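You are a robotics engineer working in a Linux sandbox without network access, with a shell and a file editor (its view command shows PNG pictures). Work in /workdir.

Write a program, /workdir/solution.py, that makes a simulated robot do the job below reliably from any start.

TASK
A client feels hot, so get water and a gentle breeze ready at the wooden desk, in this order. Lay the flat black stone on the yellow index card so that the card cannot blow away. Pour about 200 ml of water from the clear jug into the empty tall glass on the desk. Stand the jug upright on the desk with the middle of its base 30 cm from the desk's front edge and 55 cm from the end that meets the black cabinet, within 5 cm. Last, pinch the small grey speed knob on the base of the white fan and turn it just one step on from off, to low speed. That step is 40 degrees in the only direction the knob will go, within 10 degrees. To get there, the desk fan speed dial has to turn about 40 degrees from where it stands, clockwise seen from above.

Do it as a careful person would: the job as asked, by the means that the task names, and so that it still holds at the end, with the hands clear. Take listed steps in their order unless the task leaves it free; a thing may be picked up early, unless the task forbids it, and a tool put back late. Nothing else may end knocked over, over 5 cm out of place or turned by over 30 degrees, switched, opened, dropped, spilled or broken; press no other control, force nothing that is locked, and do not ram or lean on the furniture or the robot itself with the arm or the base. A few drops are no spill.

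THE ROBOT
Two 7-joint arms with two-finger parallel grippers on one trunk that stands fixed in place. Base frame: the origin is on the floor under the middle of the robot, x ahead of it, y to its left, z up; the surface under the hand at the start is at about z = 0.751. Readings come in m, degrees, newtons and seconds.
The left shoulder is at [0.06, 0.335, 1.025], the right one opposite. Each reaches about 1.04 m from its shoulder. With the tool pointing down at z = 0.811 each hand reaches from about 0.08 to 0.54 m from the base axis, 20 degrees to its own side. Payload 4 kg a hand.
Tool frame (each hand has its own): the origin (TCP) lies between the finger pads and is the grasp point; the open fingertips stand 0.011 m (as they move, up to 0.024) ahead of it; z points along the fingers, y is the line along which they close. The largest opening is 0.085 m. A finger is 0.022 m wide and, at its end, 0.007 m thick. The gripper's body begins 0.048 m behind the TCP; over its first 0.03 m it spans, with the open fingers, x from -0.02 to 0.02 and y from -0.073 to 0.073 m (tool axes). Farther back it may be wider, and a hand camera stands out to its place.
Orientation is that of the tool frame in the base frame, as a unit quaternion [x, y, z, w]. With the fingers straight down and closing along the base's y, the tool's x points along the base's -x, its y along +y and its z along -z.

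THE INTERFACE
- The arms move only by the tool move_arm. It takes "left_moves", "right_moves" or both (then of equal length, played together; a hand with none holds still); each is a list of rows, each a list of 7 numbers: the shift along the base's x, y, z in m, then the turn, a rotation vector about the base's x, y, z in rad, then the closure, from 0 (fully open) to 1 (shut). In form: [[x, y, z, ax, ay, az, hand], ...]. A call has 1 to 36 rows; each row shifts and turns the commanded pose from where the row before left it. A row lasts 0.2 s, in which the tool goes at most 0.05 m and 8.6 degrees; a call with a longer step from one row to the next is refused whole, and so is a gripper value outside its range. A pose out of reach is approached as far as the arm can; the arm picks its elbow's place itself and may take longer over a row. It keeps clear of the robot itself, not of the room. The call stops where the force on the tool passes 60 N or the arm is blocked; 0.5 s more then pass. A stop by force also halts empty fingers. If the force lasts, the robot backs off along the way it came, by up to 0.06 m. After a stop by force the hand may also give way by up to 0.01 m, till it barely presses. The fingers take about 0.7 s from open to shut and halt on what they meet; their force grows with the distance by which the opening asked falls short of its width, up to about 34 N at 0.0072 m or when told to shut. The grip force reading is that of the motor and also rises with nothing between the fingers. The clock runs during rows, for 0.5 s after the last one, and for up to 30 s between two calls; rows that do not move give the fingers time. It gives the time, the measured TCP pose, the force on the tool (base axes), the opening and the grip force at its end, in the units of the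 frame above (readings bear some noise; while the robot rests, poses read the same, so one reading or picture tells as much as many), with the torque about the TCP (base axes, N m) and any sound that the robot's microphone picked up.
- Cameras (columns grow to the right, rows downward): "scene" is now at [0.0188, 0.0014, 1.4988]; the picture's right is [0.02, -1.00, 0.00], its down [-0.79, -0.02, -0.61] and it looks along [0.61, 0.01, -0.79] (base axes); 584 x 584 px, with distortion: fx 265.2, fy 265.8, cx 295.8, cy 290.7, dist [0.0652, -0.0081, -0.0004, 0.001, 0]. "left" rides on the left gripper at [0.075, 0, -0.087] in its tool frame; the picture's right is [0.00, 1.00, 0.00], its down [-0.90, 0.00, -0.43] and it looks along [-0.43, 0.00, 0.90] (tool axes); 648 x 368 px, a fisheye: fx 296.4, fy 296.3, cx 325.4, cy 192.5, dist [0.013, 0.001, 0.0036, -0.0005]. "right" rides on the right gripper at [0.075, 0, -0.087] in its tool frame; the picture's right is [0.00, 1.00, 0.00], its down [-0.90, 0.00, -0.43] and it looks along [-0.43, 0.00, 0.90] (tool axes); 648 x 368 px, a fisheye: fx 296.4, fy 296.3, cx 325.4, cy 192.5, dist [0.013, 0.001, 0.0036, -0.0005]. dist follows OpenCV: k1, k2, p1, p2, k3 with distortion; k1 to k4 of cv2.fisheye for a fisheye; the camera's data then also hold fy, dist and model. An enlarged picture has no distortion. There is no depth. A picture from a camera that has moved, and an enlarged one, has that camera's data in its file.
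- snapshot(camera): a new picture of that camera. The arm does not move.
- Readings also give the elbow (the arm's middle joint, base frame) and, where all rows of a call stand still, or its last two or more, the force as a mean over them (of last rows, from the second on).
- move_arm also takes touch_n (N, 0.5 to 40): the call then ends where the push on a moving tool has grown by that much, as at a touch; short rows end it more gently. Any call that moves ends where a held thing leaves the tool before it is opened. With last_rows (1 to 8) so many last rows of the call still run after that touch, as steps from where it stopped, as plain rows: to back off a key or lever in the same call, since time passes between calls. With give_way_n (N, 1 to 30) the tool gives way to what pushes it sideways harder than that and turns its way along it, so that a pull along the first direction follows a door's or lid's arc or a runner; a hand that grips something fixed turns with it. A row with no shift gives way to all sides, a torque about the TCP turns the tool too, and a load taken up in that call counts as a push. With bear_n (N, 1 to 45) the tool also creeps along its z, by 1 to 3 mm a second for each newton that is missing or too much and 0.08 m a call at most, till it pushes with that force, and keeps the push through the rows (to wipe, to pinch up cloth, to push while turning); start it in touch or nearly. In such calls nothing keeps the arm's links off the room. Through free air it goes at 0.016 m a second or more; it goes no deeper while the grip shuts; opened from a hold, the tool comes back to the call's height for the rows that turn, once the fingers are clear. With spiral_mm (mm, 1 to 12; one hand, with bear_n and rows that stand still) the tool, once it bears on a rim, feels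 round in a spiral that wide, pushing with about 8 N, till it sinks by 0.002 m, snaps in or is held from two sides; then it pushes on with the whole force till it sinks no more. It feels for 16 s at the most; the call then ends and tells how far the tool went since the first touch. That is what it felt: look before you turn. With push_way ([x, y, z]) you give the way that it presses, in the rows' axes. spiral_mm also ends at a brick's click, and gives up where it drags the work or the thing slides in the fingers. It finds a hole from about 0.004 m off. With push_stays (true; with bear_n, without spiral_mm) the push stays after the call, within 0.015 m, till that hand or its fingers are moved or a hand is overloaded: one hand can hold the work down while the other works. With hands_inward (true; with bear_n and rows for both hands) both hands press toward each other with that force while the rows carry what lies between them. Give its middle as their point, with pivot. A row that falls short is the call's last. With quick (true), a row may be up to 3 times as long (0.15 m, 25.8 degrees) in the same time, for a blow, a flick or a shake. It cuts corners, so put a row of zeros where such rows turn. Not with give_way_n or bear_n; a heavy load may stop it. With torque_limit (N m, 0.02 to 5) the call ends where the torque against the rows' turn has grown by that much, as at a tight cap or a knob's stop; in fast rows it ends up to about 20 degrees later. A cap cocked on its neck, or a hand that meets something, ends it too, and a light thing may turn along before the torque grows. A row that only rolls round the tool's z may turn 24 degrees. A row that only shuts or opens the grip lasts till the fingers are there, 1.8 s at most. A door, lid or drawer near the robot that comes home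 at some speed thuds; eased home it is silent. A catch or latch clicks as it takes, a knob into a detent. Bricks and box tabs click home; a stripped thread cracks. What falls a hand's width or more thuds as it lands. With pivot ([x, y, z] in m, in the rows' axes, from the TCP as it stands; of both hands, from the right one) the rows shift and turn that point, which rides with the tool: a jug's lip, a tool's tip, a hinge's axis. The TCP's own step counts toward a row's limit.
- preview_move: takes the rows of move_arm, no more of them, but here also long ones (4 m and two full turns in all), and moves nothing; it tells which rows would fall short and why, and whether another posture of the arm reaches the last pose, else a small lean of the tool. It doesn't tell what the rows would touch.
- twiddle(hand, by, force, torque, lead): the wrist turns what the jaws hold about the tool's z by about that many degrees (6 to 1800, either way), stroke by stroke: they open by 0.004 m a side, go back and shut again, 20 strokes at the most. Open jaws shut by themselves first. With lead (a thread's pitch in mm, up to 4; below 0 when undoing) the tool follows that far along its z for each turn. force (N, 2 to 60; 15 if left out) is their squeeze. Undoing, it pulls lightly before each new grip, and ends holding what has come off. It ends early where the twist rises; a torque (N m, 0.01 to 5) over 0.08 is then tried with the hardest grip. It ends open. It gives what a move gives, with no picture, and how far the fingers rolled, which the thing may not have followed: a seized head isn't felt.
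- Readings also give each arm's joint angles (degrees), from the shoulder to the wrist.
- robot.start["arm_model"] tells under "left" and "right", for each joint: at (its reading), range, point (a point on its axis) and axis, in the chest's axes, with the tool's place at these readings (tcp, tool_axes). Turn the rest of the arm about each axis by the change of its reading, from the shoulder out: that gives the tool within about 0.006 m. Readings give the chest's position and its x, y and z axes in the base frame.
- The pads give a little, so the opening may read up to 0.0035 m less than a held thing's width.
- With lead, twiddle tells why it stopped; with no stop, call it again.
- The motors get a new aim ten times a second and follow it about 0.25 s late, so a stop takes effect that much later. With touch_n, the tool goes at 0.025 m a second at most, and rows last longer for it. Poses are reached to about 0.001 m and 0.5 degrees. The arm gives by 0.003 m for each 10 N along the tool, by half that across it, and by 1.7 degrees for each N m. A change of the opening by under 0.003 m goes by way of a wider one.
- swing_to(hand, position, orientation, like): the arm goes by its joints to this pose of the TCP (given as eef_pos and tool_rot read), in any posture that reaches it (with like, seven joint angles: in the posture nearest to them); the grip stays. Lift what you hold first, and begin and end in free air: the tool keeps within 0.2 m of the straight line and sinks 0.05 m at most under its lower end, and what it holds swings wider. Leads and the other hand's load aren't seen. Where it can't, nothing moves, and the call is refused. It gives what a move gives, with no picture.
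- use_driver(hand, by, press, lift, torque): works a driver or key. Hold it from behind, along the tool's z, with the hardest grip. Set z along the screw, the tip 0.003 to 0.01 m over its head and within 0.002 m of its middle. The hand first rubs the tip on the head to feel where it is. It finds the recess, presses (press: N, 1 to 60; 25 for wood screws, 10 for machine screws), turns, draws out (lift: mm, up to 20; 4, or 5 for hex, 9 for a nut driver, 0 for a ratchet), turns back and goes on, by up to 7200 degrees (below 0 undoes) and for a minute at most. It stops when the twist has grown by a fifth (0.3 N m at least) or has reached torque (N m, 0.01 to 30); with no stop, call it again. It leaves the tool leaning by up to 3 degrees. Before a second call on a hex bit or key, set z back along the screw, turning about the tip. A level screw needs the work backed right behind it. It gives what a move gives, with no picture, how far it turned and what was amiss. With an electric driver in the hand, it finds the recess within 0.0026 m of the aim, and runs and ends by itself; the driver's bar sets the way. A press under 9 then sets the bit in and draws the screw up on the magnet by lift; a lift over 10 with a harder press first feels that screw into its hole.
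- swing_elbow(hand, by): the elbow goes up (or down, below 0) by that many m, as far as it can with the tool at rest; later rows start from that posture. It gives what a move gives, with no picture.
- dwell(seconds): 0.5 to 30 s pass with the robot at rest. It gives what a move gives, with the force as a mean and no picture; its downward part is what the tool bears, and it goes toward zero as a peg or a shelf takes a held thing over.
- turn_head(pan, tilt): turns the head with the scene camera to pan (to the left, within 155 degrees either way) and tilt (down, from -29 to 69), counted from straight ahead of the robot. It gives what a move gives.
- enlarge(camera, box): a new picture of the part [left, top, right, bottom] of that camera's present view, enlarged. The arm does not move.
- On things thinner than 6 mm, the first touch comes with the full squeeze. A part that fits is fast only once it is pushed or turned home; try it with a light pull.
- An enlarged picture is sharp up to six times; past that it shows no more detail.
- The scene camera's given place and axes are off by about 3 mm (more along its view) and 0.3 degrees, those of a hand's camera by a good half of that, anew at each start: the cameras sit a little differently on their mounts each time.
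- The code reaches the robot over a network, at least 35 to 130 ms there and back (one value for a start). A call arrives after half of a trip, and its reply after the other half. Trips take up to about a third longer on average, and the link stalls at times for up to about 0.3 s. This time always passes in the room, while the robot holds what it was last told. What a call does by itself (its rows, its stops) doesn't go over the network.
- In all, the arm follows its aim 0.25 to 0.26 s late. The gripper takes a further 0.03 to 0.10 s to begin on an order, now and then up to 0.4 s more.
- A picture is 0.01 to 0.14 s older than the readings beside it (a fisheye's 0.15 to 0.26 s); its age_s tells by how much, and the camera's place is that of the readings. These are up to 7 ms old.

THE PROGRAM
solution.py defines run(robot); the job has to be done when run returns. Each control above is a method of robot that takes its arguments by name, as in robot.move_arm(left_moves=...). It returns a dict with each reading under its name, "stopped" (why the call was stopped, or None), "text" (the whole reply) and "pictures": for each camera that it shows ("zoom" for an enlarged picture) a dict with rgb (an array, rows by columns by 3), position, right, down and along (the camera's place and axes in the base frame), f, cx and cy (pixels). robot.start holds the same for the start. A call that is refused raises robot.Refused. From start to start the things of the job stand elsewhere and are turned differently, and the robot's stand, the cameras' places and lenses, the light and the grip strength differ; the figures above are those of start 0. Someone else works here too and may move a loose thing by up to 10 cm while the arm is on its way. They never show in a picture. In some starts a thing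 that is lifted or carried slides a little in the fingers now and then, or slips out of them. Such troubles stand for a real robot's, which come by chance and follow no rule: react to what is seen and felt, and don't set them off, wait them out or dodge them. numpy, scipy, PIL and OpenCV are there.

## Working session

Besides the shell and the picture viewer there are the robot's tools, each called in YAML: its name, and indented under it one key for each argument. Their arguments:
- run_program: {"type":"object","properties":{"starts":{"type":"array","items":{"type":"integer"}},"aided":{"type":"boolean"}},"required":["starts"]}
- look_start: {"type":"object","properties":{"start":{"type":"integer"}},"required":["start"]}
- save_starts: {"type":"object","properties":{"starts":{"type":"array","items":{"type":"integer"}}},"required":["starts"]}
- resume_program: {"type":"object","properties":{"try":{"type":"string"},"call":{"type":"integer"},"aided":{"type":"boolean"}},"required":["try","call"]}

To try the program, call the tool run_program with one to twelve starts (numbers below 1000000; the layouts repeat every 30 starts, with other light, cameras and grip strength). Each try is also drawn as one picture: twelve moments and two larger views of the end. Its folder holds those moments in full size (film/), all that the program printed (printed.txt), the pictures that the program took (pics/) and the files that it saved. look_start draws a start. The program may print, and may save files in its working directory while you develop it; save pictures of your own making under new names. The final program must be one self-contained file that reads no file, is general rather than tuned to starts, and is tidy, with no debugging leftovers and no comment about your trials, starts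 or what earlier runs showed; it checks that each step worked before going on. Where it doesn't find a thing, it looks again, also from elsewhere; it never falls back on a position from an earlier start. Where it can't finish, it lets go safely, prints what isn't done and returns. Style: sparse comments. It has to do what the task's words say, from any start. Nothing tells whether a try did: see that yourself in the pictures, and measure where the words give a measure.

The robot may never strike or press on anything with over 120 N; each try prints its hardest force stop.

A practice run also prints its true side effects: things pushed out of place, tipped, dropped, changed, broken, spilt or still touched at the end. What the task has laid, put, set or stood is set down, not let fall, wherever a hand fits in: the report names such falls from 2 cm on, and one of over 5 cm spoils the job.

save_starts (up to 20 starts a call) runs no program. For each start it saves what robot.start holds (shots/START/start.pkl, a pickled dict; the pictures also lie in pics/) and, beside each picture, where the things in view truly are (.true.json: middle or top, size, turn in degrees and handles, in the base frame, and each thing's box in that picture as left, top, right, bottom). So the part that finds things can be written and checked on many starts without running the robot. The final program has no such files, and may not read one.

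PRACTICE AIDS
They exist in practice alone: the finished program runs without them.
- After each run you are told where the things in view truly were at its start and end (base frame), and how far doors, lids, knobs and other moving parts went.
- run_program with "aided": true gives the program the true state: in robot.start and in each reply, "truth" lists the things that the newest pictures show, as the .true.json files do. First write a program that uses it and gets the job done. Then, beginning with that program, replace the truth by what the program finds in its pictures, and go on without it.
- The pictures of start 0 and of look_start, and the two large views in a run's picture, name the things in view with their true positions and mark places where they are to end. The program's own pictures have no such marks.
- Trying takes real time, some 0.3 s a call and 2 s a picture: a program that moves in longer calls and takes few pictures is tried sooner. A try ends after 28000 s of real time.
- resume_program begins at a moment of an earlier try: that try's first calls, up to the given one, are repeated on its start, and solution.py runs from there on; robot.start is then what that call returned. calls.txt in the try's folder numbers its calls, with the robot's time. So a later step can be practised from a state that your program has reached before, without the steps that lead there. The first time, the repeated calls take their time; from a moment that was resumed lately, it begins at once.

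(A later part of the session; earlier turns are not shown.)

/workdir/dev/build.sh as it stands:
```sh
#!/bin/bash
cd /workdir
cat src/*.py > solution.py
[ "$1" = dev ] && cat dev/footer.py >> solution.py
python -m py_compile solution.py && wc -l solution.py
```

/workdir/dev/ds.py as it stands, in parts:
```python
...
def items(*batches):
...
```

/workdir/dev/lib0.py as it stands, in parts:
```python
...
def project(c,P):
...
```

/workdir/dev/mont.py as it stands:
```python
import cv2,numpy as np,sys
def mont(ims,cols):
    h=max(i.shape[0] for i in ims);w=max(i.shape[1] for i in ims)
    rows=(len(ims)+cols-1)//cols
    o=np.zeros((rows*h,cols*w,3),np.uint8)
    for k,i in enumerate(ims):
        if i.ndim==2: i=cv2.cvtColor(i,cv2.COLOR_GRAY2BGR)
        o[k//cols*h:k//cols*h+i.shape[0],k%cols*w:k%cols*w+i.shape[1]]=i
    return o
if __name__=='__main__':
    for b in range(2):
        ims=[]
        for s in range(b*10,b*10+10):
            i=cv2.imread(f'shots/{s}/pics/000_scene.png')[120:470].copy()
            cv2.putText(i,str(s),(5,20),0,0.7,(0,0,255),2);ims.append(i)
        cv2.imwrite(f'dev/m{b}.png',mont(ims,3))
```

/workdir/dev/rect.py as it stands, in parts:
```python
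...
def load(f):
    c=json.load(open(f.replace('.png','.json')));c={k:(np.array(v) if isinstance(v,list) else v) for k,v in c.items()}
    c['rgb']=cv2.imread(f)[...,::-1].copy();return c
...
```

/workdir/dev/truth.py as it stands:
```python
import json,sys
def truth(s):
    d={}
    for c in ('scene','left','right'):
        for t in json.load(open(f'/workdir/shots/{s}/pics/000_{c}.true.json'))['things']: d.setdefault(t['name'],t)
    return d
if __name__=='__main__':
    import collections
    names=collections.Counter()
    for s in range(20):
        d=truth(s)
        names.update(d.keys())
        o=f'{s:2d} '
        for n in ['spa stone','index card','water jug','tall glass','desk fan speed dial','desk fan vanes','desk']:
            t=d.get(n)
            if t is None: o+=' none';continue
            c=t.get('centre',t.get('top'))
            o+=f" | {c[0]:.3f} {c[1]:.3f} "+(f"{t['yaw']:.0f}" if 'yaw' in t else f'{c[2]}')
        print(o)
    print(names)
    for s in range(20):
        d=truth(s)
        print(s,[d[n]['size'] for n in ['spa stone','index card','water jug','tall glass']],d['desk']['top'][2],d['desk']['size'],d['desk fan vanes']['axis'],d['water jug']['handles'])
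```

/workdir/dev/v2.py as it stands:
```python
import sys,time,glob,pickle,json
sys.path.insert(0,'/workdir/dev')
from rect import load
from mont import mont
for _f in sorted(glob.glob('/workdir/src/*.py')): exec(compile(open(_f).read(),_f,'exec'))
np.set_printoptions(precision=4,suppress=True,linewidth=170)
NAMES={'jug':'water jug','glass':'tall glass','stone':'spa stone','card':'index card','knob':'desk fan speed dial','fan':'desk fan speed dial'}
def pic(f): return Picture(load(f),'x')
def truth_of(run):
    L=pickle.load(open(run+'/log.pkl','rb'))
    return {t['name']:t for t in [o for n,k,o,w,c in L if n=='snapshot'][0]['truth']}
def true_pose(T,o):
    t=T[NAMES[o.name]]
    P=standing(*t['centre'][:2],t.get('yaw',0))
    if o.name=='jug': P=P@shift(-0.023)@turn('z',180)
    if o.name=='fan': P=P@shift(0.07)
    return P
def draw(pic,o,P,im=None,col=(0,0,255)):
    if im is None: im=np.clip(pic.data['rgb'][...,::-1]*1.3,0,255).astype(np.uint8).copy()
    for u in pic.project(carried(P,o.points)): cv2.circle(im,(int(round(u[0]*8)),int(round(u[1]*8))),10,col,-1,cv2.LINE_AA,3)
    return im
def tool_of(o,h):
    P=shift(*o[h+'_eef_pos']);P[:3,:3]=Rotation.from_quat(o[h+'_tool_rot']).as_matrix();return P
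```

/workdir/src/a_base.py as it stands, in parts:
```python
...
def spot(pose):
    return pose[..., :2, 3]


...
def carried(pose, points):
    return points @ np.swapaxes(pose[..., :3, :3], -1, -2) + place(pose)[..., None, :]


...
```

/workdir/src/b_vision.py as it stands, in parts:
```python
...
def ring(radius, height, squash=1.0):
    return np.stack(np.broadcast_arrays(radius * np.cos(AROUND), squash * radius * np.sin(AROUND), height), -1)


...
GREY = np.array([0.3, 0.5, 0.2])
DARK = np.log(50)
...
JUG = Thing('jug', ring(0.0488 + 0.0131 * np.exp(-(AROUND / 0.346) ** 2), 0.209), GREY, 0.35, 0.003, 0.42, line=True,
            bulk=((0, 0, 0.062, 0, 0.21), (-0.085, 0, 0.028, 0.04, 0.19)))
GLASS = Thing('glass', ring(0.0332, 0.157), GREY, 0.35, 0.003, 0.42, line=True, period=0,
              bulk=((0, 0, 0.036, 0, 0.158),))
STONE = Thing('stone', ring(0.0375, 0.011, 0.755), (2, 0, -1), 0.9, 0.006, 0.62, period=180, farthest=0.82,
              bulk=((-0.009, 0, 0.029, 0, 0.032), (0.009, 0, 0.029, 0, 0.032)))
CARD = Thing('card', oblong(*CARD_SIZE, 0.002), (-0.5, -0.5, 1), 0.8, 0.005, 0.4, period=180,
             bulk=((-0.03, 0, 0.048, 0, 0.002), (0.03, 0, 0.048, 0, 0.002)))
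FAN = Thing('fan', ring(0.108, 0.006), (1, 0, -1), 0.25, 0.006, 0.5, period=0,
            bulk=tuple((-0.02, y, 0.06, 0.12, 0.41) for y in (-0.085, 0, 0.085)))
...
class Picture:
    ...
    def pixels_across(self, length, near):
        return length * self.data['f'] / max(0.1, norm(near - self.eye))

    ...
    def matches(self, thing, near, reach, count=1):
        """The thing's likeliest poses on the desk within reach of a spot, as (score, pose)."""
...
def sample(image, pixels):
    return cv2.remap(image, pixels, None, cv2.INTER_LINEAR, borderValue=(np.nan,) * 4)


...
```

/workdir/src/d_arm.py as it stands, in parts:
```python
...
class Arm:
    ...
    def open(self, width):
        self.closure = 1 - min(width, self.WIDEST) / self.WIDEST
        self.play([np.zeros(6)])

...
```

run_program:
  starts: [314441,604782,175753,614894,286665,135856,286037,434898,351829,981582,293344,850362]
  aided: true

```text
start 314441: the program ran to its end; ended at 23 s after 25 calls; force stops 0; side effects: none; picture: runs/020_start314441/film.png
truly, at the start (base frame, m): spa stone middle [0.373, 0.341, 0.761], turned 147.0 degrees; index card middle [0.609, 0.166, 0.752], turned -178.0 degrees; water jug middle [0.968, 0.071, 0.856], turned -15.0 degrees; tall glass middle [0.431, -0.177, 0.83], turned 12.0 degrees; desk top [0.77, 0.297, 0.751], turned -90.0 degrees; desk fan speed dial middle [0.815, -0.26, 0.798], turned to 0.0 degrees (shut 0.0, open 120.0); glass coaster middle [0.59, -0.15, 0.755], turned -90.0 degrees; tissue middle [0.61, -0.335, 0.805]; open tissue box middle [0.605, -0.335, 0.786], turned -87.0 degrees; desk fan vanes middle [0.843, -0.26, 1.016], turned to 0.0 degrees (shut 0.0, open 180.0)
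truly, at the end (base frame, m): spa stone middle [0.373, 0.341, 0.761], turned 147.0 degrees; index card middle [0.609, 0.166, 0.752], turned -178.0 degrees; water jug middle [0.968, 0.071, 0.856], turned -15.0 degrees; tall glass middle [0.431, -0.177, 0.83], turned 12.0 degrees; desk top [0.77, 0.297, 0.751], turned -90.0 degrees; desk fan speed dial middle [0.815, -0.26, 0.798], turned to 0.0 degrees (shut 0.0, open 120.0)
truly, parts that move: desk fan speed dial turns from 0 (shut) to 120 (open) degrees: 0 at the start, 0 to 0 on the way, 0 at the end; desk fan vanes turns from 0 (shut) to 180 (open) degrees: 0 at the start, 0 to 0 on the way, 0 at the end

start 604782: the program ran to its end; ended at 24 s after 25 calls; force stops 0; side effects: none; picture: runs/020_start604782/film.png
truly, at the start (base frame, m): spa stone middle [0.355, 0.35, 0.761], turned -94.0 degrees; index card middle [0.633, 0.212, 0.752], turned -48.0 degrees; water jug middle [0.587, 0.017, 0.856], turned 138.0 degrees; tall glass middle [0.384, -0.369, 0.83], turned 74.0 degrees; desk top [0.72, 0.297, 0.751], turned -90.0 degrees; desk fan speed dial middle [0.765, -0.26, 0.798], turned to 0.0 degrees (shut 0.0, open 120.0); tissue middle [0.56, -0.335, 0.805]; desk fan vanes middle [0.793, -0.26, 1.016], turned to 0.0 degrees (shut 0.0, open 180.0); open tissue box middle [0.555, -0.335, 0.786], turned -87.0 degrees
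truly, at the end (base frame, m): spa stone middle [0.355, 0.35, 0.761], turned -94.0 degrees; index card middle [0.633, 0.212, 0.752], turned -48.0 degrees; water jug middle [0.587, 0.017, 0.856], turned 138.0 degrees; tall glass middle [0.384, -0.369, 0.83], turned 74.0 degrees; desk top [0.72, 0.297, 0.751], turned -90.0 degrees; desk fan speed dial middle [0.765, -0.26, 0.798], turned to 0.0 degrees (shut 0.0, open 120.0)
truly, parts that move: desk fan speed dial turns from 0 (shut) to 120 (open) degrees: 0 at the start, 0 to 0 on the way, 0 at the end; desk fan vanes turns from 0 (shut) to 180 (open) degrees: 0 at the start, 0 to 0 on the way, 0 at the end

start 175753: the program ran to its end; ended at 23 s after 25 calls; force stops 0; side effects: none; picture: runs/020_start175753/film.png
truly, at the start (base frame, m): spa stone middle [0.452, 0.289, 0.761], turned -117.0 degrees; index card middle [0.524, 0.091, 0.752], turned 7.0 degrees; water jug middle [0.708, 0.089, 0.856], turned -132.0 degrees; tall glass middle [0.271, 0.044, 0.83], turned -132.0 degrees; desk top [0.72, 0.297, 0.751], turned -90.0 degrees; desk fan speed dial middle [0.765, -0.26, 0.798], turned to 0.0 degrees (shut 0.0, open 120.0); tissue middle [0.56, -0.335, 0.805]; glass coaster middle [0.54, -0.15, 0.755], turned -90.0 degrees; desk fan vanes middle [0.793, -0.26, 1.016], turned to 0.0 degrees (shut 0.0, open 180.0); open tissue box middle [0.555, -0.335, 0.786], turned -87.0 degrees
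truly, at the end (base frame, m): spa stone middle [0.452, 0.289, 0.761], turned -117.0 degrees; index card middle [0.524, 0.091, 0.752], turned 7.0 degrees; water jug middle [0.708, 0.089, 0.856], turned -132.0 degrees; tall glass middle [0.271, 0.044, 0.83], turned -132.0 degrees; desk top [0.72, 0.297, 0.751], turned -90.0 degrees; desk fan speed dial middle [0.765, -0.26, 0.798], turned to 0.0 degrees (shut 0.0, open 120.0)
truly, parts that move: desk fan speed dial turns from 0 (shut) to 120 (open) degrees: 0 at the start, 0 to 0 on the way, 0 at the end; desk fan vanes turns from 0 (shut) to 180 (open) degrees: 0 at the start, 0 to 0 on the way, 0 at the end

start 614894: the program ran to its end; ended at 23 s after 25 calls; force stops 0; side effects: none; picture: runs/020_start614894/film.png
truly, at the start (base frame, m): spa stone middle [0.354, 0.199, 0.761], turned 71.0 degrees; index card middle [0.637, 0.088, 0.752], turned -10.0 degrees; water jug middle [0.89, 0.042, 0.856], turned 105.0 degrees; tall glass middle [0.374, -0.317, 0.83], turned -132.0 degrees; desk top [0.77, 0.247, 0.751], turned -90.0 degrees; desk fan speed dial middle [0.815, -0.31, 0.798], turned to 0.0 degrees (shut 0.0, open 120.0)
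truly, at the end (base frame, m): spa stone middle [0.354, 0.199, 0.761], turned 71.0 degrees; index card middle [0.637, 0.088, 0.752], turned -10.0 degrees; water jug middle [0.89, 0.042, 0.856], turned 105.0 degrees; tall glass middle [0.374, -0.317, 0.83], turned -132.0 degrees; desk top [0.77, 0.247, 0.751], turned -90.0 degrees; desk fan speed dial middle [0.815, -0.31, 0.798], turned to 0.0 degrees (shut 0.0, open 120.0)
truly, parts that move: desk fan speed dial turns from 0 (shut) to 120 (open) degrees: 0 at the start, 0 to 0 on the way, 0 at the end

start 286665: the program ran to its end; ended at 22 s after 25 calls; force stops 0; side effects: none; picture: runs/020_start286665/film.png
truly, at the start (base frame, m): spa stone middle [0.301, 0.266, 0.761], turned -32.0 degrees; index card middle [0.692, 0.176, 0.752], turned 44.0 degrees; water jug middle [0.714, -0.002, 0.856], turned 9.0 degrees; tall glass middle [0.418, -0.314, 0.83], turned -28.0 degrees; desk top [0.77, 0.247, 0.751], turned -90.0 degrees; desk fan speed dial middle [0.815, -0.31, 0.798], turned to 0.0 degrees (shut 0.0, open 120.0)
truly, at the end (base frame, m): spa stone middle [0.301, 0.266, 0.761], turned -32.0 degrees; index card middle [0.692, 0.176, 0.752], turned 44.0 degrees; water jug middle [0.714, -0.002, 0.856], turned 9.0 degrees; tall glass middle [0.418, -0.314, 0.83], turned -28.0 degrees; desk top [0.77, 0.247, 0.751], turned -90.0 degrees; desk fan speed dial middle [0.815, -0.31, 0.798], turned to 0.0 degrees (shut 0.0, open 120.0)
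truly, parts that move: desk fan speed dial turns from 0 (shut) to 120 (open) degrees: 0 at the start, 0 to 0 on the way, 0 at the end

start 135856: the program ran to its end; ended at 24 s after 25 calls; force stops 0; side effects: none; picture: runs/020_start135856/film.png
truly, at the start (base frame, m): spa stone middle [0.238, 0.107, 0.761], turned -5.0 degrees; index card middle [0.664, 0.188, 0.752], turned 105.0 degrees; water jug middle [0.839, 0.033, 0.856], turned -172.0 degrees; tall glass middle [0.283, -0.215, 0.83], turned -94.0 degrees; desk top [0.72, 0.297, 0.751], turned -90.0 degrees; desk fan speed dial middle [0.765, -0.26, 0.798], turned to 0.0 degrees (shut 0.0, open 120.0); desk fan vanes middle [0.793, -0.26, 1.016], turned to 0.0 degrees (shut 0.0, open 180.0); tissue middle [0.56, -0.335, 0.805]; glass coaster middle [0.54, -0.15, 0.755], turned -90.0 degrees; open tissue box middle [0.555, -0.335, 0.786], turned -87.0 degrees
truly, at the end (base frame, m): spa stone middle [0.238, 0.107, 0.761], turned -5.0 degrees; index card middle [0.664, 0.188, 0.752], turned 105.0 degrees; water jug middle [0.839, 0.033, 0.856], turned -172.0 degrees; tall glass middle [0.283, -0.215, 0.83], turned -94.0 degrees; desk top [0.72, 0.297, 0.751], turned -90.0 degrees; desk fan speed dial middle [0.765, -0.26, 0.798], turned to 0.0 degrees (shut 0.0, open 120.0)
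truly, parts that move: desk fan speed dial turns from 0 (shut) to 120 (open) degrees: 0 at the start, 0 to 0 on the way, 0 at the end; desk fan vanes turns from 0 (shut) to 180 (open) degrees: 0 at the start, 0 to 0 on the way, 0 at the end

start 286037: the program ran to its end; ended at 23 s after 25 calls; force stops 0; side effects: none; picture: runs/020_start286037/film.png
truly, at the start (base frame, m): spa stone middle [0.361, -0.004, 0.761], turned 177.0 degrees; index card middle [0.545, 0.022, 0.752], turned -111.0 degrees; water jug middle [0.887, 0.069, 0.856], turned -79.0 degrees; tall glass middle [0.411, -0.213, 0.83], turned -83.0 degrees; desk top [0.77, 0.297, 0.751], turned -90.0 degrees; desk fan speed dial middle [0.815, -0.26, 0.798], turned to 0.0 degrees (shut 0.0, open 120.0); tissue middle [0.61, -0.335, 0.805]; open tissue box middle [0.605, -0.335, 0.786], turned -87.0 degrees; glass coaster middle [0.59, -0.15, 0.755], turned -90.0 degrees
truly, at the end (base frame, m): spa stone middle [0.361, -0.004, 0.761], turned 177.0 degrees; index card middle [0.545, 0.022, 0.752], turned -111.0 degrees; water jug middle [0.887, 0.069, 0.856], turned -79.0 degrees; tall glass middle [0.411, -0.213, 0.83], turned -83.0 degrees; desk top [0.77, 0.297, 0.751], turned -90.0 degrees; desk fan speed dial middle [0.815, -0.26, 0.798], turned to 0.0 degrees (shut 0.0, open 120.0)
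truly, parts that move: desk fan speed dial turns from 0 (shut) to 120 (open) degrees: 0 at the start, 0 to 0 on the way, 0 at the end

start 434898: the program ran to its end; ended at 23 s after 25 calls; force stops 0; side effects: none; picture: runs/020_start434898/film.png
truly, at the start (base frame, m): spa stone middle [0.344, -0.015, 0.761], turned 125.0 degrees; index card middle [0.656, 0.082, 0.752], turned -119.0 degrees; water jug middle [0.844, 0.048, 0.856], turned -154.0 degrees; tall glass middle [0.474, -0.244, 0.83], turned -173.0 degrees; desk top [0.77, 0.297, 0.751], turned -90.0 degrees; desk fan speed dial middle [0.815, -0.26, 0.798], turned to 0.0 degrees (shut 0.0, open 120.0)
truly, at the end (base frame, m): spa stone middle [0.344, -0.015, 0.761], turned 125.0 degrees; index card middle [0.656, 0.082, 0.752], turned -119.0 degrees; water jug middle [0.844, 0.048, 0.856], turned -154.0 degrees; tall glass middle [0.474, -0.244, 0.83], turned -173.0 degrees; desk top [0.77, 0.297, 0.751], turned -90.0 degrees; desk fan speed dial middle [0.815, -0.26, 0.798], turned to 0.0 degrees (shut 0.0, open 120.0)
truly, parts that move: desk fan speed dial turns from 0 (shut) to 120 (open) degrees: 0 at the start, 0 to 0 on the way, 0 at the end

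start 351829: the program ran to its end; ended at 25 s after 25 calls; force stops 0; side effects: none; picture: runs/020_start351829/film.png
truly, at the start (base frame, m): spa stone middle [0.519, 0.062, 0.761], turned -24.0 degrees; index card middle [0.586, -0.075, 0.752], turned 28.0 degrees; water jug middle [0.819, -0.004, 0.856], turned -14.0 degrees; tall glass middle [0.319, -0.039, 0.83], turned 93.0 degrees; desk top [0.77, 0.247, 0.751], turned -90.0 degrees; desk fan speed dial middle [0.815, -0.31, 0.798], turned to 0.0 degrees (shut 0.0, open 120.0)
truly, at the end (base frame, m): spa stone middle [0.519, 0.062, 0.761], turned -24.0 degrees; index card middle [0.586, -0.075, 0.752], turned 28.0 degrees; water jug middle [0.819, -0.004, 0.856], turned -14.0 degrees; tall glass middle [0.319, -0.039, 0.83], turned 93.0 degrees; desk top [0.77, 0.247, 0.751], turned -90.0 degrees; desk fan speed dial middle [0.815, -0.31, 0.798], turned to 0.0 degrees (shut 0.0, open 120.0)
truly, parts that move: desk fan speed dial turns from 0 (shut) to 120 (open) degrees: 0 at the start, 0 to 0 on the way, 0 at the end

start 981582: the program ran to its end; ended at 24 s after 25 calls; force stops 0; side effects: none; picture: runs/020_start981582/film.png
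truly, at the start (base frame, m): spa stone middle [0.355, 0.35, 0.761], turned -94.0 degrees; index card middle [0.633, 0.212, 0.752], turned -48.0 degrees; water jug middle [0.587, 0.017, 0.856], turned 138.0 degrees; tall glass middle [0.384, -0.369, 0.83], turned 74.0 degrees; desk top [0.72, 0.297, 0.751], turned -90.0 degrees; desk fan speed dial middle [0.765, -0.26, 0.798], turned to 0.0 degrees (shut 0.0, open 120.0); desk fan vanes middle [0.793, -0.26, 1.016], turned to 0.0 degrees (shut 0.0, open 180.0); tissue middle [0.56, -0.335, 0.805]; glass coaster middle [0.54, -0.15, 0.755], turned -90.0 degrees; open tissue box middle [0.555, -0.335, 0.786], turned -87.0 degrees
truly, at the end (base frame, m): spa stone middle [0.355, 0.35, 0.761], turned -94.0 degrees; index card middle [0.633, 0.212, 0.752], turned -48.0 degrees; water jug middle [0.587, 0.017, 0.856], turned 138.0 degrees; tall glass middle [0.384, -0.369, 0.83], turned 74.0 degrees; desk top [0.72, 0.297, 0.751], turned -90.0 degrees; desk fan speed dial middle [0.765, -0.26, 0.798], turned to 0.0 degrees (shut 0.0, open 120.0)
truly, parts that move: desk fan speed dial turns from 0 (shut) to 120 (open) degrees: 0 at the start, 0 to 0 on the way, 0 at the end; desk fan vanes turns from 0 (shut) to 180 (open) degrees: 0 at the start, 0 to 0 on the way, 0 at the end

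start 293344: the program ran to its end; ended at 25 s after 25 calls; force stops 0; side effects: none; picture: runs/020_start293344/film.png
truly, at the start (base frame, m): spa stone middle [0.337, 0.251, 0.761], turned -172.0 degrees; index card middle [0.57, -0.018, 0.752], turned -82.0 degrees; water jug middle [0.928, 0.061, 0.856], turned -19.0 degrees; tall glass middle [0.401, -0.326, 0.83], turned -117.0 degrees; desk top [0.72, 0.247, 0.751], turned -90.0 degrees; desk fan speed dial middle [0.765, -0.31, 0.798], turned to 0.0 degrees (shut 0.0, open 120.0); glass coaster middle [0.54, -0.2, 0.755], turned -90.0 degrees; tissue middle [0.56, -0.385, 0.805]; desk fan vanes middle [0.793, -0.31, 1.016], turned to 0.0 degrees (shut 0.0, open 180.0); open tissue box middle [0.555, -0.385, 0.786], turned -87.0 degrees; metronome weight middle [0.782, 0.22, 0.898], slid to -0.0 (shut -0.03, open 0.028)
truly, at the end (base frame, m): spa stone middle [0.337, 0.251, 0.761], turned -172.0 degrees; index card middle [0.57, -0.018, 0.752], turned -82.0 degrees; water jug middle [0.928, 0.061, 0.856], turned -19.0 degrees; tall glass middle [0.401, -0.326, 0.83], turned -117.0 degrees; desk top [0.72, 0.247, 0.751], turned -90.0 degrees; desk fan speed dial middle [0.765, -0.31, 0.798], turned to 0.0 degrees (shut 0.0, open 120.0)
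truly, parts that move: desk fan speed dial turns from 0 (shut) to 120 (open) degrees: 0 at the start, 0 to 0 on the way, 0 at the end; desk fan vanes turns from 0 (shut) to 180 (open) degrees: 0 at the start, 0 to 0 on the way, 0 at the end; metronome weight slides from -30 (shut) to 28 (open) mm: -0 at the start, -0 to -0 on the way, -0 at the end

start 850362: the program ran to its end; ended at 22 s after 25 calls; force stops 0; side effects: none; picture: runs/020_start850362/film.png
truly, at the start (base frame, m): spa stone middle [0.355, 0.35, 0.761], turned -94.0 degrees; index card middle [0.633, 0.212, 0.752], turned -48.0 degrees; water jug middle [0.587, 0.017, 0.856], turned 138.0 degrees; tall glass middle [0.384, -0.369, 0.83], turned 74.0 degrees; desk top [0.72, 0.297, 0.751], turned -90.0 degrees; desk fan speed dial middle [0.765, -0.26, 0.798], turned to 0.0 degrees (shut 0.0, open 120.0); tissue middle [0.56, -0.335, 0.805]; glass coaster middle [0.54, -0.15, 0.755], turned -90.0 degrees; open tissue box middle [0.555, -0.335, 0.786], turned -87.0 degrees; desk fan vanes middle [0.793, -0.26, 1.016], turned to 0.0 degrees (shut 0.0, open 180.0); metronome weight middle [0.782, 0.27, 0.898], slid to -0.0 (shut -0.03, open 0.028)
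truly, at the end (base frame, m): spa stone middle [0.355, 0.35, 0.761], turned -94.0 degrees; index card middle [0.633, 0.212, 0.752], turned -48.0 degrees; water jug middle [0.587, 0.017, 0.856], turned 138.0 degrees; tall glass middle [0.384, -0.369, 0.83], turned 74.0 degrees; desk top [0.72, 0.297, 0.751], turned -90.0 degrees; desk fan speed dial middle [0.765, -0.26, 0.798], turned to 0.0 degrees (shut 0.0, open 120.0)
truly, parts that move: desk fan speed dial turns from 0 (shut) to 120 (open) degrees: 0 at the start, 0 to 0 on the way, 0 at the end; desk fan vanes turns from 0 (shut) to 180 (open) degrees: 0 at the start, 0 to 0 on the way, 0 at the end; metronome weight slides from -30 (shut) to 28 (open) mm: -0 at the start, -0 to -0 on the way, -0 at the end
```

```bash
cd /workdir; bash dev/build.sh; mkdir -p cands; for d in runs/019_* runs/020_*; do cp $d/cands.pkl cands/${d##*start}.pkl; done; du -sh cands; cd dev; cat > cd.py <<'E'
import os
os.environ['OMP_NUM_THREADS']=os.environ['OPENBLAS_NUM_THREADS']='1'
from v2 import *
from truth import truth
TH={o.name:o for o in (JUG,GLASS,STONE,CARD,FAN)}
def unpack(d):
    d=dict(d);d['rgb']=cv2.imdecode(d['rgb'],1);return Picture(d,'scene')
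def starts(): return sorted((int(os.path.basename(f)[:-4]) for f in glob.glob('/workdir/cands/*.pkl')),key=lambda n:(n%30,n))
def cands(n):
    C=pickle.load(open(f'/workdir/cands/{n}.pkl','rb'));T=truth(n%30)
    C['P']={o:true_pose(T,o) for o in TH.values()};C['T']=T
    return C
if __name__=='__main__':
    R={k:[] for k in TH}
    for n in starts():
        C=cands(n);line=f'{n%30:2d} {n:6d}'
        for name,o in TH.items():
            tr,fa=(0,0,-1),(0,0)
            for i,(nm,s,g,d) in enumerate([c for c in C['cands'] if c[0]==name]):
                z,P=unpack(d).matches(o,spot(g),0.04)[0]
                if norm(spot(P)-spot(C['P'][o]))<0.025:
                    if tr[2]<0: tr=(s,z,i)
                elif z>fa[1]: fa=(s,z)
            line+=f' | {name} {tr[2]} {tr[0]:.2f}/{tr[1]:.2f} x {fa[0]:.2f}/{fa[1]:.2f}'
        print(line,flush=True)
E
python cd.py
```

```text
1190 solution.py
163M	cands
 0 695640 | jug 0 0.78/0.89 x 0.43/0.32 | glass 0 0.99/0.99 x 0.55/0.40 | stone 0 0.87/0.88 x 0.58/0.55 | card 0 0.82/0.90 x 0.35/0.30 | fan 0 0.73/0.73 x 0.43/0.39
 1  72511 | jug 0 0.45/0.80 x 0.31/0.32 | glass 0 0.71/0.96 x 0.47/0.40 | stone 0 0.87/0.90 x 0.54/0.49 | card 0 0.80/0.90 x 0.00/0.00 | fan 0 0.69/0.72 x 0.39/0.37
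 2 801572 | jug 0 0.31/0.74 x 0.23/0.27 | glass 0 0.65/0.96 x 0.37/0.40 | stone 0 0.85/0.89 x 0.61/0.59 | card 0 0.75/0.85 x 0.00/0.00 | fan 0 0.73/0.74 x 0.40/0.40
 3 910203 | jug 0 0.47/0.74 x 0.30/0.32 | glass 0 0.68/0.95 x 0.48/0.42 | stone 0 0.83/0.87 x 0.61/0.60 | card 0 0.77/0.88 x 0.28/0.26 | fan 0 0.75/0.76 x 0.41/0.40
 4 293344 | jug 0 0.63/0.84 x 0.35/0.32 | glass 0 0.84/0.97 x 0.52/0.40 | stone 0 0.75/0.78 x 0.64/0.60 | card 0 0.84/0.92 x 0.36/0.32 | fan 0 0.73/0.74 x 0.42/0.41
 4 541624 | jug 0 0.43/0.82 x 0.32/0.32 | glass 0 0.59/0.96 x 0.48/0.42 | stone 0 0.76/0.80 x 0.65/0.63 | card 0 0.83/0.93 x 0.32/0.31 | fan 0 0.73/0.74 x 0.40/0.39
 5 148625 | jug 0 0.70/0.83 x 0.36/0.32 | glass 0 0.91/0.97 x 0.49/0.38 | stone 0 0.79/0.81 x 0.63/0.59 | card 0 0.82/0.90 x 0.00/0.00 | fan 0 0.72/0.73 x 0.39/0.38
 6 532806 | jug 0 0.57/0.65 x 0.36/0.32 | glass 0 0.90/0.97 x 0.52/0.37 | stone 0 0.87/0.89 x 0.54/0.53 | card 0 0.81/0.90 x 0.00/0.00 | fan 0 0.71/0.72 x 0.41/0.39
 7 226117 | jug 0 0.51/0.86 x 0.30/0.34 | glass 0 0.64/0.95 x 0.50/0.44 | stone 0 0.77/0.80 x 0.58/0.57 | card 0 0.83/0.93 x 0.33/0.32 | fan 0 0.76/0.78 x 0.42/0.40
 8 416858 | jug 0 0.54/0.70 x 0.30/0.30 | glass 0 0.91/0.98 x 0.46/0.44 | stone 0 0.86/0.88 x 0.55/0.52 | card 0 0.80/0.89 x 0.00/0.00 | fan 0 0.71/0.72 x 0.37/0.37
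 9 371289 | jug 0 0.65/0.75 x 0.38/0.34 | glass 0 0.85/0.98 x 0.53/0.44 | stone 0 0.88/0.91 x 0.61/0.56 | card 0 0.72/0.81 x 0.00/0.00 | fan 0 0.76/0.77 x 0.40/0.39
10 550210 | jug 0 0.67/0.76 x 0.33/0.31 | glass 0 0.96/0.99 x 0.58/0.41 | stone 0 0.87/0.88 x 0.59/0.59 | card 0 0.80/0.87 x 0.00/0.00 | fan 0 0.72/0.73 x 0.42/0.39
11 314441 | jug 0 0.58/0.80 x 0.35/0.32 | glass 0 0.84/0.96 x 0.49/0.37 | stone 0 0.87/0.89 x 0.59/0.54 | card 0 0.82/0.90 x 0.00/0.00 | fan 0 0.66/0.69 x 0.39/0.36
12 340152 | jug 0 0.78/0.93 x 0.27/0.34 | glass 1 0.42/0.54 x 0.54/0.43 | stone 0 0.88/0.89 x 0.51/0.53 | card 0 0.81/0.91 x 0.00/0.00 | fan 0 0.72/0.74 x 0.43/0.40
12 604782 | jug 0 0.89/0.94 x 0.34/0.33 | glass 1 0.49/0.53 x 0.55/0.47 | stone 0 0.84/0.86 x 0.63/0.61 | card 0 0.86/0.94 x 0.00/0.00 | fan 0 0.76/0.77 x 0.42/0.40
12 850362 | jug 0 0.83/0.91 x 0.37/0.31 | glass 1 0.54/0.52 x 0.51/0.39 | stone 0 0.86/0.86 x 0.60/0.60 | card 0 0.82/0.89 x 0.00/0.00 | fan 0 0.68/0.71 x 0.39/0.38
12 981582 | jug 0 0.84/0.90 x 0.33/0.31 | glass 1 0.50/0.54 x 0.53/0.38 | stone 0 0.83/0.84 x 0.50/0.60 | card 0 0.82/0.91 x 0.00/0.00 | fan 0 0.70/0.72 x 0.44/0.40
13 175753 | jug 0 0.47/0.68 x 0.25/0.32 | glass 0 0.80/0.98 x 0.45/0.41 | stone 0 0.85/0.86 x 0.61/0.55 | card 0 0.79/0.88 x 0.00/0.00 | fan 0 0.70/0.73 x 0.43/0.40
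14 614894 | jug 0 0.66/0.77 x 0.40/0.39 | glass 0 0.96/0.97 x 0.58/0.44 | stone 0 0.89/0.91 x 0.59/0.55 | card 0 0.82/0.90 x 0.00/0.00 | fan 0 0.73/0.75 x 0.43/0.40
15 286665 | jug 0 0.83/0.85 x 0.36/0.32 | glass 0 0.85/0.91 x 0.53/0.38 | stone 0 0.85/0.87 x 0.62/0.59 | card 0 0.84/0.92 x 0.00/0.00 | fan 0 0.74/0.75 x 0.43/0.41
16 135856 | jug 0 0.43/0.71 x 0.32/0.32 | glass 0 0.68/0.96 x 0.31/0.41 | stone 0 0.72/0.75 x 0.59/0.54 | card 0 0.81/0.92 x 0.00/0.00 | fan 0 0.68/0.72 x 0.39/0.38
17 286037 | jug 0 0.49/0.79 x 0.32/0.32 | glass 0 0.71/0.95 x 0.49/0.37 | stone 0 0.83/0.86 x 0.61/0.58 | card 0 0.80/0.90 x 0.00/0.00 | fan 0 0.71/0.72 x 0.43/0.40
18 434898 | jug 0 0.77/0.87 x 0.31/0.32 | glass 0 0.91/0.97 x 0.51/0.34 | stone 0 0.81/0.83 x 0.60/0.59 | card 0 0.83/0.91 x 0.00/0.00 | fan 0 0.70/0.70 x 0.39/0.37
19 351829 | jug 0 0.54/0.76 x 0.33/0.32 | glass 0 0.83/0.98 x 0.51/0.41 | stone 0 0.85/0.88 x 0.62/0.59 | card 0 0.81/0.90 x 0.00/0.00 | fan 0 0.72/0.73 x 0.40/0.39
```

```bash
cd /workdir/dev; cat > g3.py <<'E'
from cd import *
ims=[]
for n in (340152,604782,850362,981582,286665,541624):
    C=cands(n)
    for nm,s,g,d in C['cands']:
        if nm=='glass' and norm(spot(g)-spot(C['P'][GLASS]))<0.02:
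            p=unpack(d);z,P=p.matches(GLASS,spot(g),0.04)[0]
            ims.append(np.clip(((p.data['rgb'][...,::-1]/255.)**0.55)*255,0,255).astype(np.uint8))
            if n in(340152,604782):
                im=cv2.GaussianBlur(np.exp(p.light@np.float32(GREY))-6,(0,0),1.5)
                rows=[sample(im,p.project(carried(P[None],ring(0.0332+dr,0.157))))[0][::2] for dr in (-0.004,-0.002,0,0.002,0.004)]
                print(n);print(np.array(rows).round().astype(int))
            break
cv2.imwrite('a.png',mont(ims,3))
E
python g3.py
```

```text
340152
[[44 40 37 38 52 36 42 34 24 15 14 20 44 77 74 56 66 54 63 65 74 68 30 39]
 [44 51 64 65 42 39 39 35 22 17 14 20 75 74 66 72 44 54 61 63 71 64 28 41]
 [23 17 27 26 16 14 14 16 13 13 14 17 22 17 36 31 17 17 14 17 16 16 14 18]
 [35 46 46 21 15 12 14 23  8  6  3  4 68 80 82 55 56 67 76 72 73 63 39 46]
 [54 32 11 11 11 12 14 14 11  7  1  1 81 81 82 55 54 80 66 74 72 65 70 52]]
604782
[[ 61  70  49  52  50  75  48  39  25  21  18  39 148 168 161 112 109  88 104 106 118 110  36  51]
 [ 79  52  77  99  60  48  47  39  25  22  19  40 161 159 145 122  95  83 106 106 116 106 110  53]
 [ 37  44  28  50  24  23  20  26  20  20  24  35  46  37  55  50  28  31  25  26  21  24  26  34]
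 [ 65  70  29  28  25  21  27  31  23  11   2  22 180 180 179 124 122  87 100 106 113 104 113  61]
 [ 67  52  25  25  25  24  28  32  23  14   1  17 181 181 180 125 121 128  91 108 114 110 113  65]]
```

View /workdir/dev/a.png

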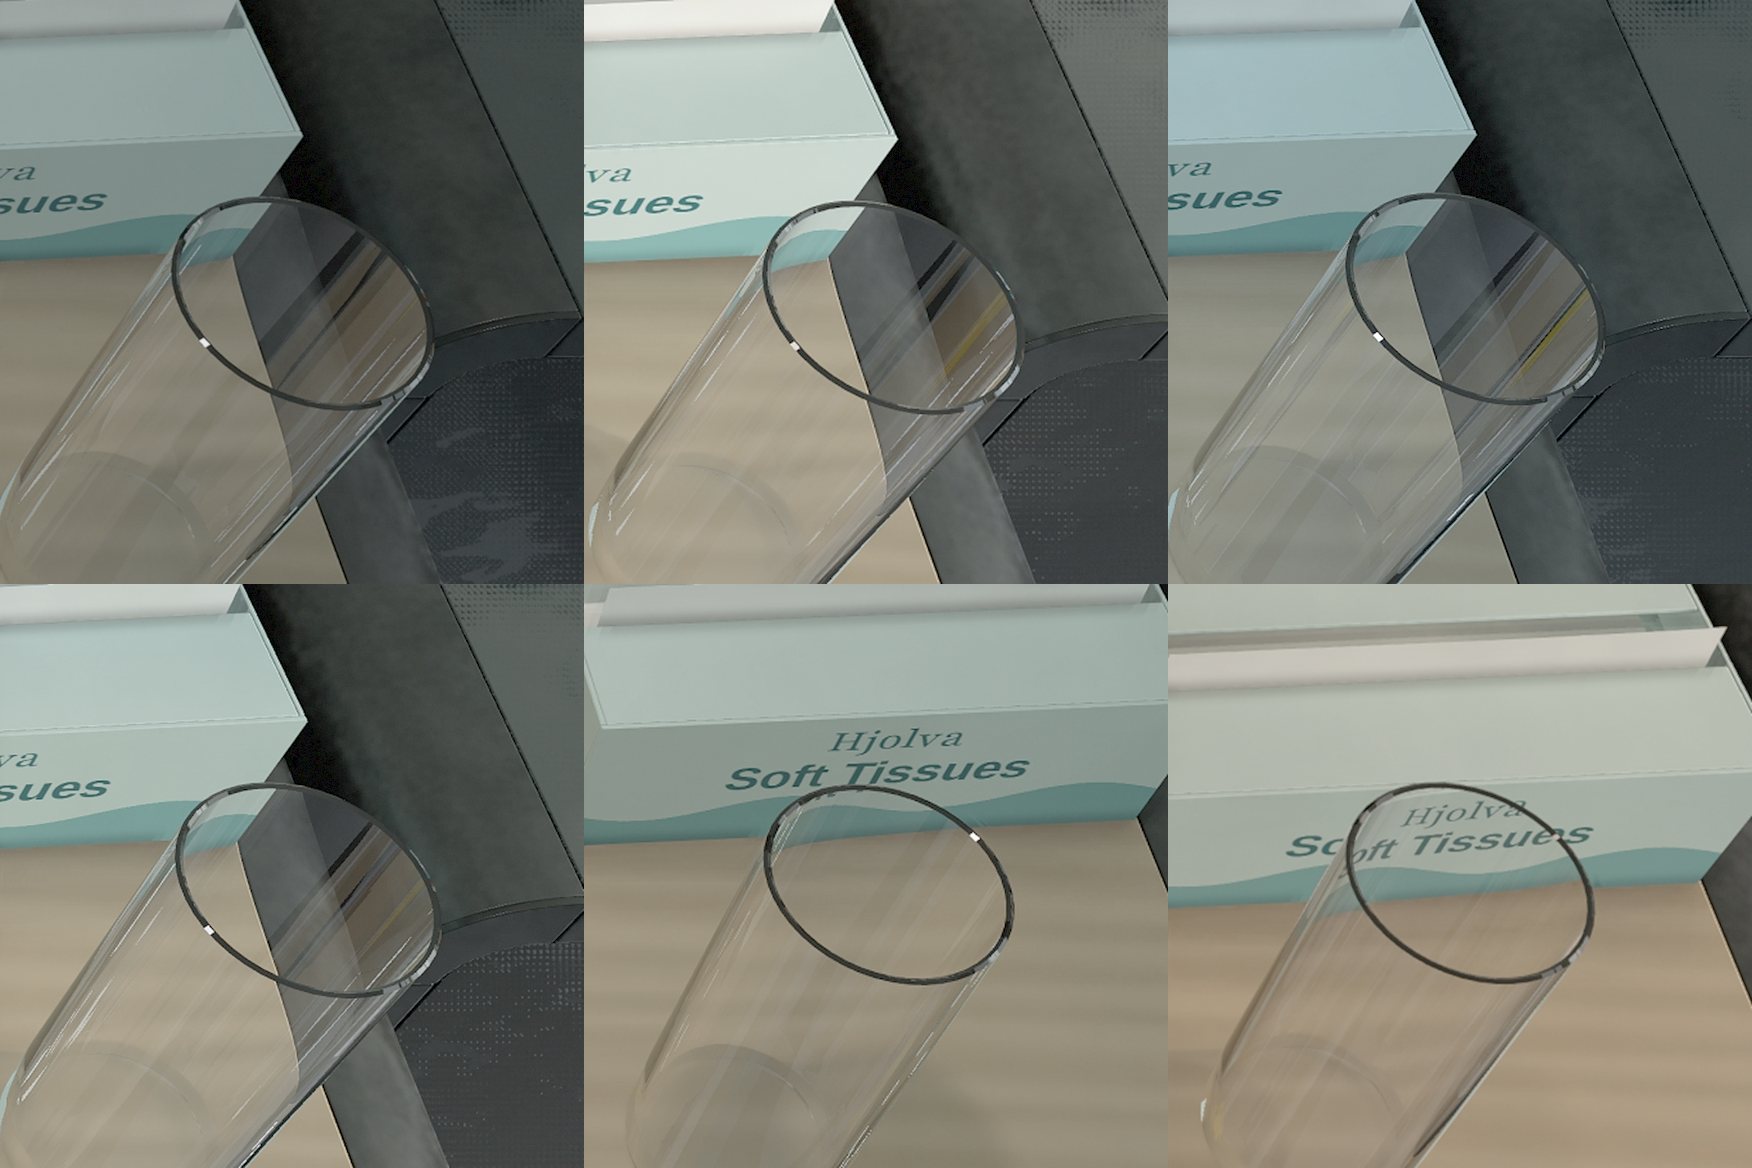

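```bash
cd /workdir/dev; cat > g4.py <<'E'
from cd import *
import dataclasses
def make(var):
    def scorer(self, thing, near):
        w=thing.width*var.get('w',1)
        reach = max(1.3, self.pixels_across(w, near))
        image = cv2.GaussianBlur(self.light @ np.float32(thing.shade), (0, 0), 0.35 * reach)
        def score(poses):
            pixels = self.project(carried(poses, thing.points))
            along = np.roll(pixels, -1, 1) - np.roll(pixels, 1, 1)
            out = along[..., ::-1] * np.float32([-reach, reach]) / (np.hypot(along[..., :1], along[..., 1:]) + 1e-6)
            inner, outer = sample(image, pixels - out), sample(image, pixels + out)
            middle, beside = sample(image, pixels), np.maximum(inner, outer)
            contrast=np.minimum(inner, outer) - middle
            k=var['k']
            if k==0: contrast = np.maximum(contrast,(beside < DARK) * np.maximum(middle - beside, 0.05))
            if k==1: contrast = np.maximum(contrast,(outer < np.log(var['d'])) * (inner-outer)*var['g'])
            if k==2: contrast = np.maximum(contrast,(outer < np.log(var['d'])) * (inner<np.log(var['e']))* (inner-outer)*var['g'])
            if k==3: contrast = np.maximum(contrast,(outer < np.log(var['d'])) * (np.maximum(inner,middle)-outer)*var['g'])
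            return np.tanh(np.fmax(contrast, 0) / thing.contrast).mean(1)
        return score
    return scorer
V=[dict(k=0),dict(k=0,w=0.67),dict(k=1,d=40,g=0.5),dict(k=1,d=40,g=0.5,w=0.67),dict(k=1,d=40,g=0.3,w=0.67),dict(k=2,d=40,e=90,g=0.5,w=0.67),dict(k=3,d=40,g=0.4,w=0.67)]
Cs={n:cands(n) for n in starts()[int(sys.argv[1])::2]+([340152,604782] if sys.argv[1]=='0' else [])}
for var in V:
    Picture.scorer=make(var);out=str(var)
    for o in (GLASS,JUG):
        tr,fa,hard=[],[],[]
        for n,C in Cs.items():
            f=0;t=0
            for nm,s,g,d in C['cands']:
                if nm!=o.name: continue
                z,P=unpack(d).matches(o,spot(g),0.02)[0]
                if norm(spot(P)-spot(C['P'][o]))<0.025: t=max(t,z)
                else: f=max(f,z)
            (hard if n%30==12 and o is GLASS else tr).append(t);fa.append(f)
        out+=f' | {o.name} true min {min(tr):.2f} hard {np.round(hard,2)} false med {np.median(fa):.2f} max {max(fa):.2f}'
    print(out,flush=True)
E
(python g4.py 0 > o0.txt &  python g4.py 1 > o1.txt; wait); cat o0.txt o1.txt
```

```text
{'k': 0} | glass true min 0.95 hard [0.53 0.54 0.54] false med 0.40 max 0.47 | jug true min 0.71 hard [] false med 0.32 max 0.35
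{'k': 0, 'w': 0.67} | glass true min 0.96 hard [0.63 0.6  0.63] false med 0.33 max 0.37 | jug true min 0.61 hard [] false med 0.29 max 0.32
{'k': 1, 'd': 40, 'g': 0.5} | glass true min 0.95 hard [0.75 0.77 0.82] false med 0.51 max 0.71 | jug true min 0.72 hard [] false med 0.51 max 0.54
{'k': 1, 'd': 40, 'g': 0.5, 'w': 0.67} | glass true min 0.96 hard [0.79 0.77 0.84] false med 0.53 max 0.66 | jug true min 0.81 hard [] false med 0.41 max 0.45
{'k': 1, 'd': 40, 'g': 0.3, 'w': 0.67} | glass true min 0.96 hard [0.74 0.71 0.77] false med 0.36 max 0.49 | jug true min 0.69 hard [] false med 0.36 max 0.37
{'k': 2, 'd': 40, 'e': 90, 'g': 0.5, 'w': 0.67} | glass true min 0.96 hard [0.79 0.77 0.84] false med 0.53 max 0.66 | jug true min 0.75 hard [] false med 0.42 max 0.45
{'k': 3, 'd': 40, 'g': 0.4, 'w': 0.67} | glass true min 0.96 hard [0.77 0.74 0.81] false med 0.46 max 0.58 | jug true min 0.77 hard [] false med 0.39 max 0.41
{'k': 0} | glass true min 0.91 hard [0.54 0.52] false med 0.41 max 0.44 | jug true min 0.65 hard [] false med 0.32 max 0.33
{'k': 0, 'w': 0.67} | glass true min 0.92 hard [0.63 0.58] false med 0.33 max 0.38 | jug true min 0.56 hard [] false med 0.29 max 0.31
{'k': 1, 'd': 40, 'g': 0.5} | glass true min 0.91 hard [0.82 0.82] false med 0.45 max 0.66 | jug true min 0.65 hard [] false med 0.50 max 0.52
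{'k': 1, 'd': 40, 'g': 0.5, 'w': 0.67} | glass true min 0.92 hard [0.84 0.82] false med 0.45 max 0.63 | jug true min 0.56 hard [] false med 0.41 max 0.44
{'k': 1, 'd': 40, 'g': 0.3, 'w': 0.67} | glass true min 0.92 hard [0.77 0.74] false med 0.31 max 0.45 | jug true min 0.56 hard [] false med 0.34 max 0.35
{'k': 2, 'd': 40, 'e': 90, 'g': 0.5, 'w': 0.67} | glass true min 0.92 hard [0.84 0.82] false med 0.45 max 0.63 | jug true min 0.56 hard [] false med 0.41 max 0.44
{'k': 3, 'd': 40, 'g': 0.4, 'w': 0.67} | glass true min 0.92 hard [0.81 0.78] false med 0.39 max 0.55 | jug true min 0.55 hard [] false med 0.39 max 0.40
```

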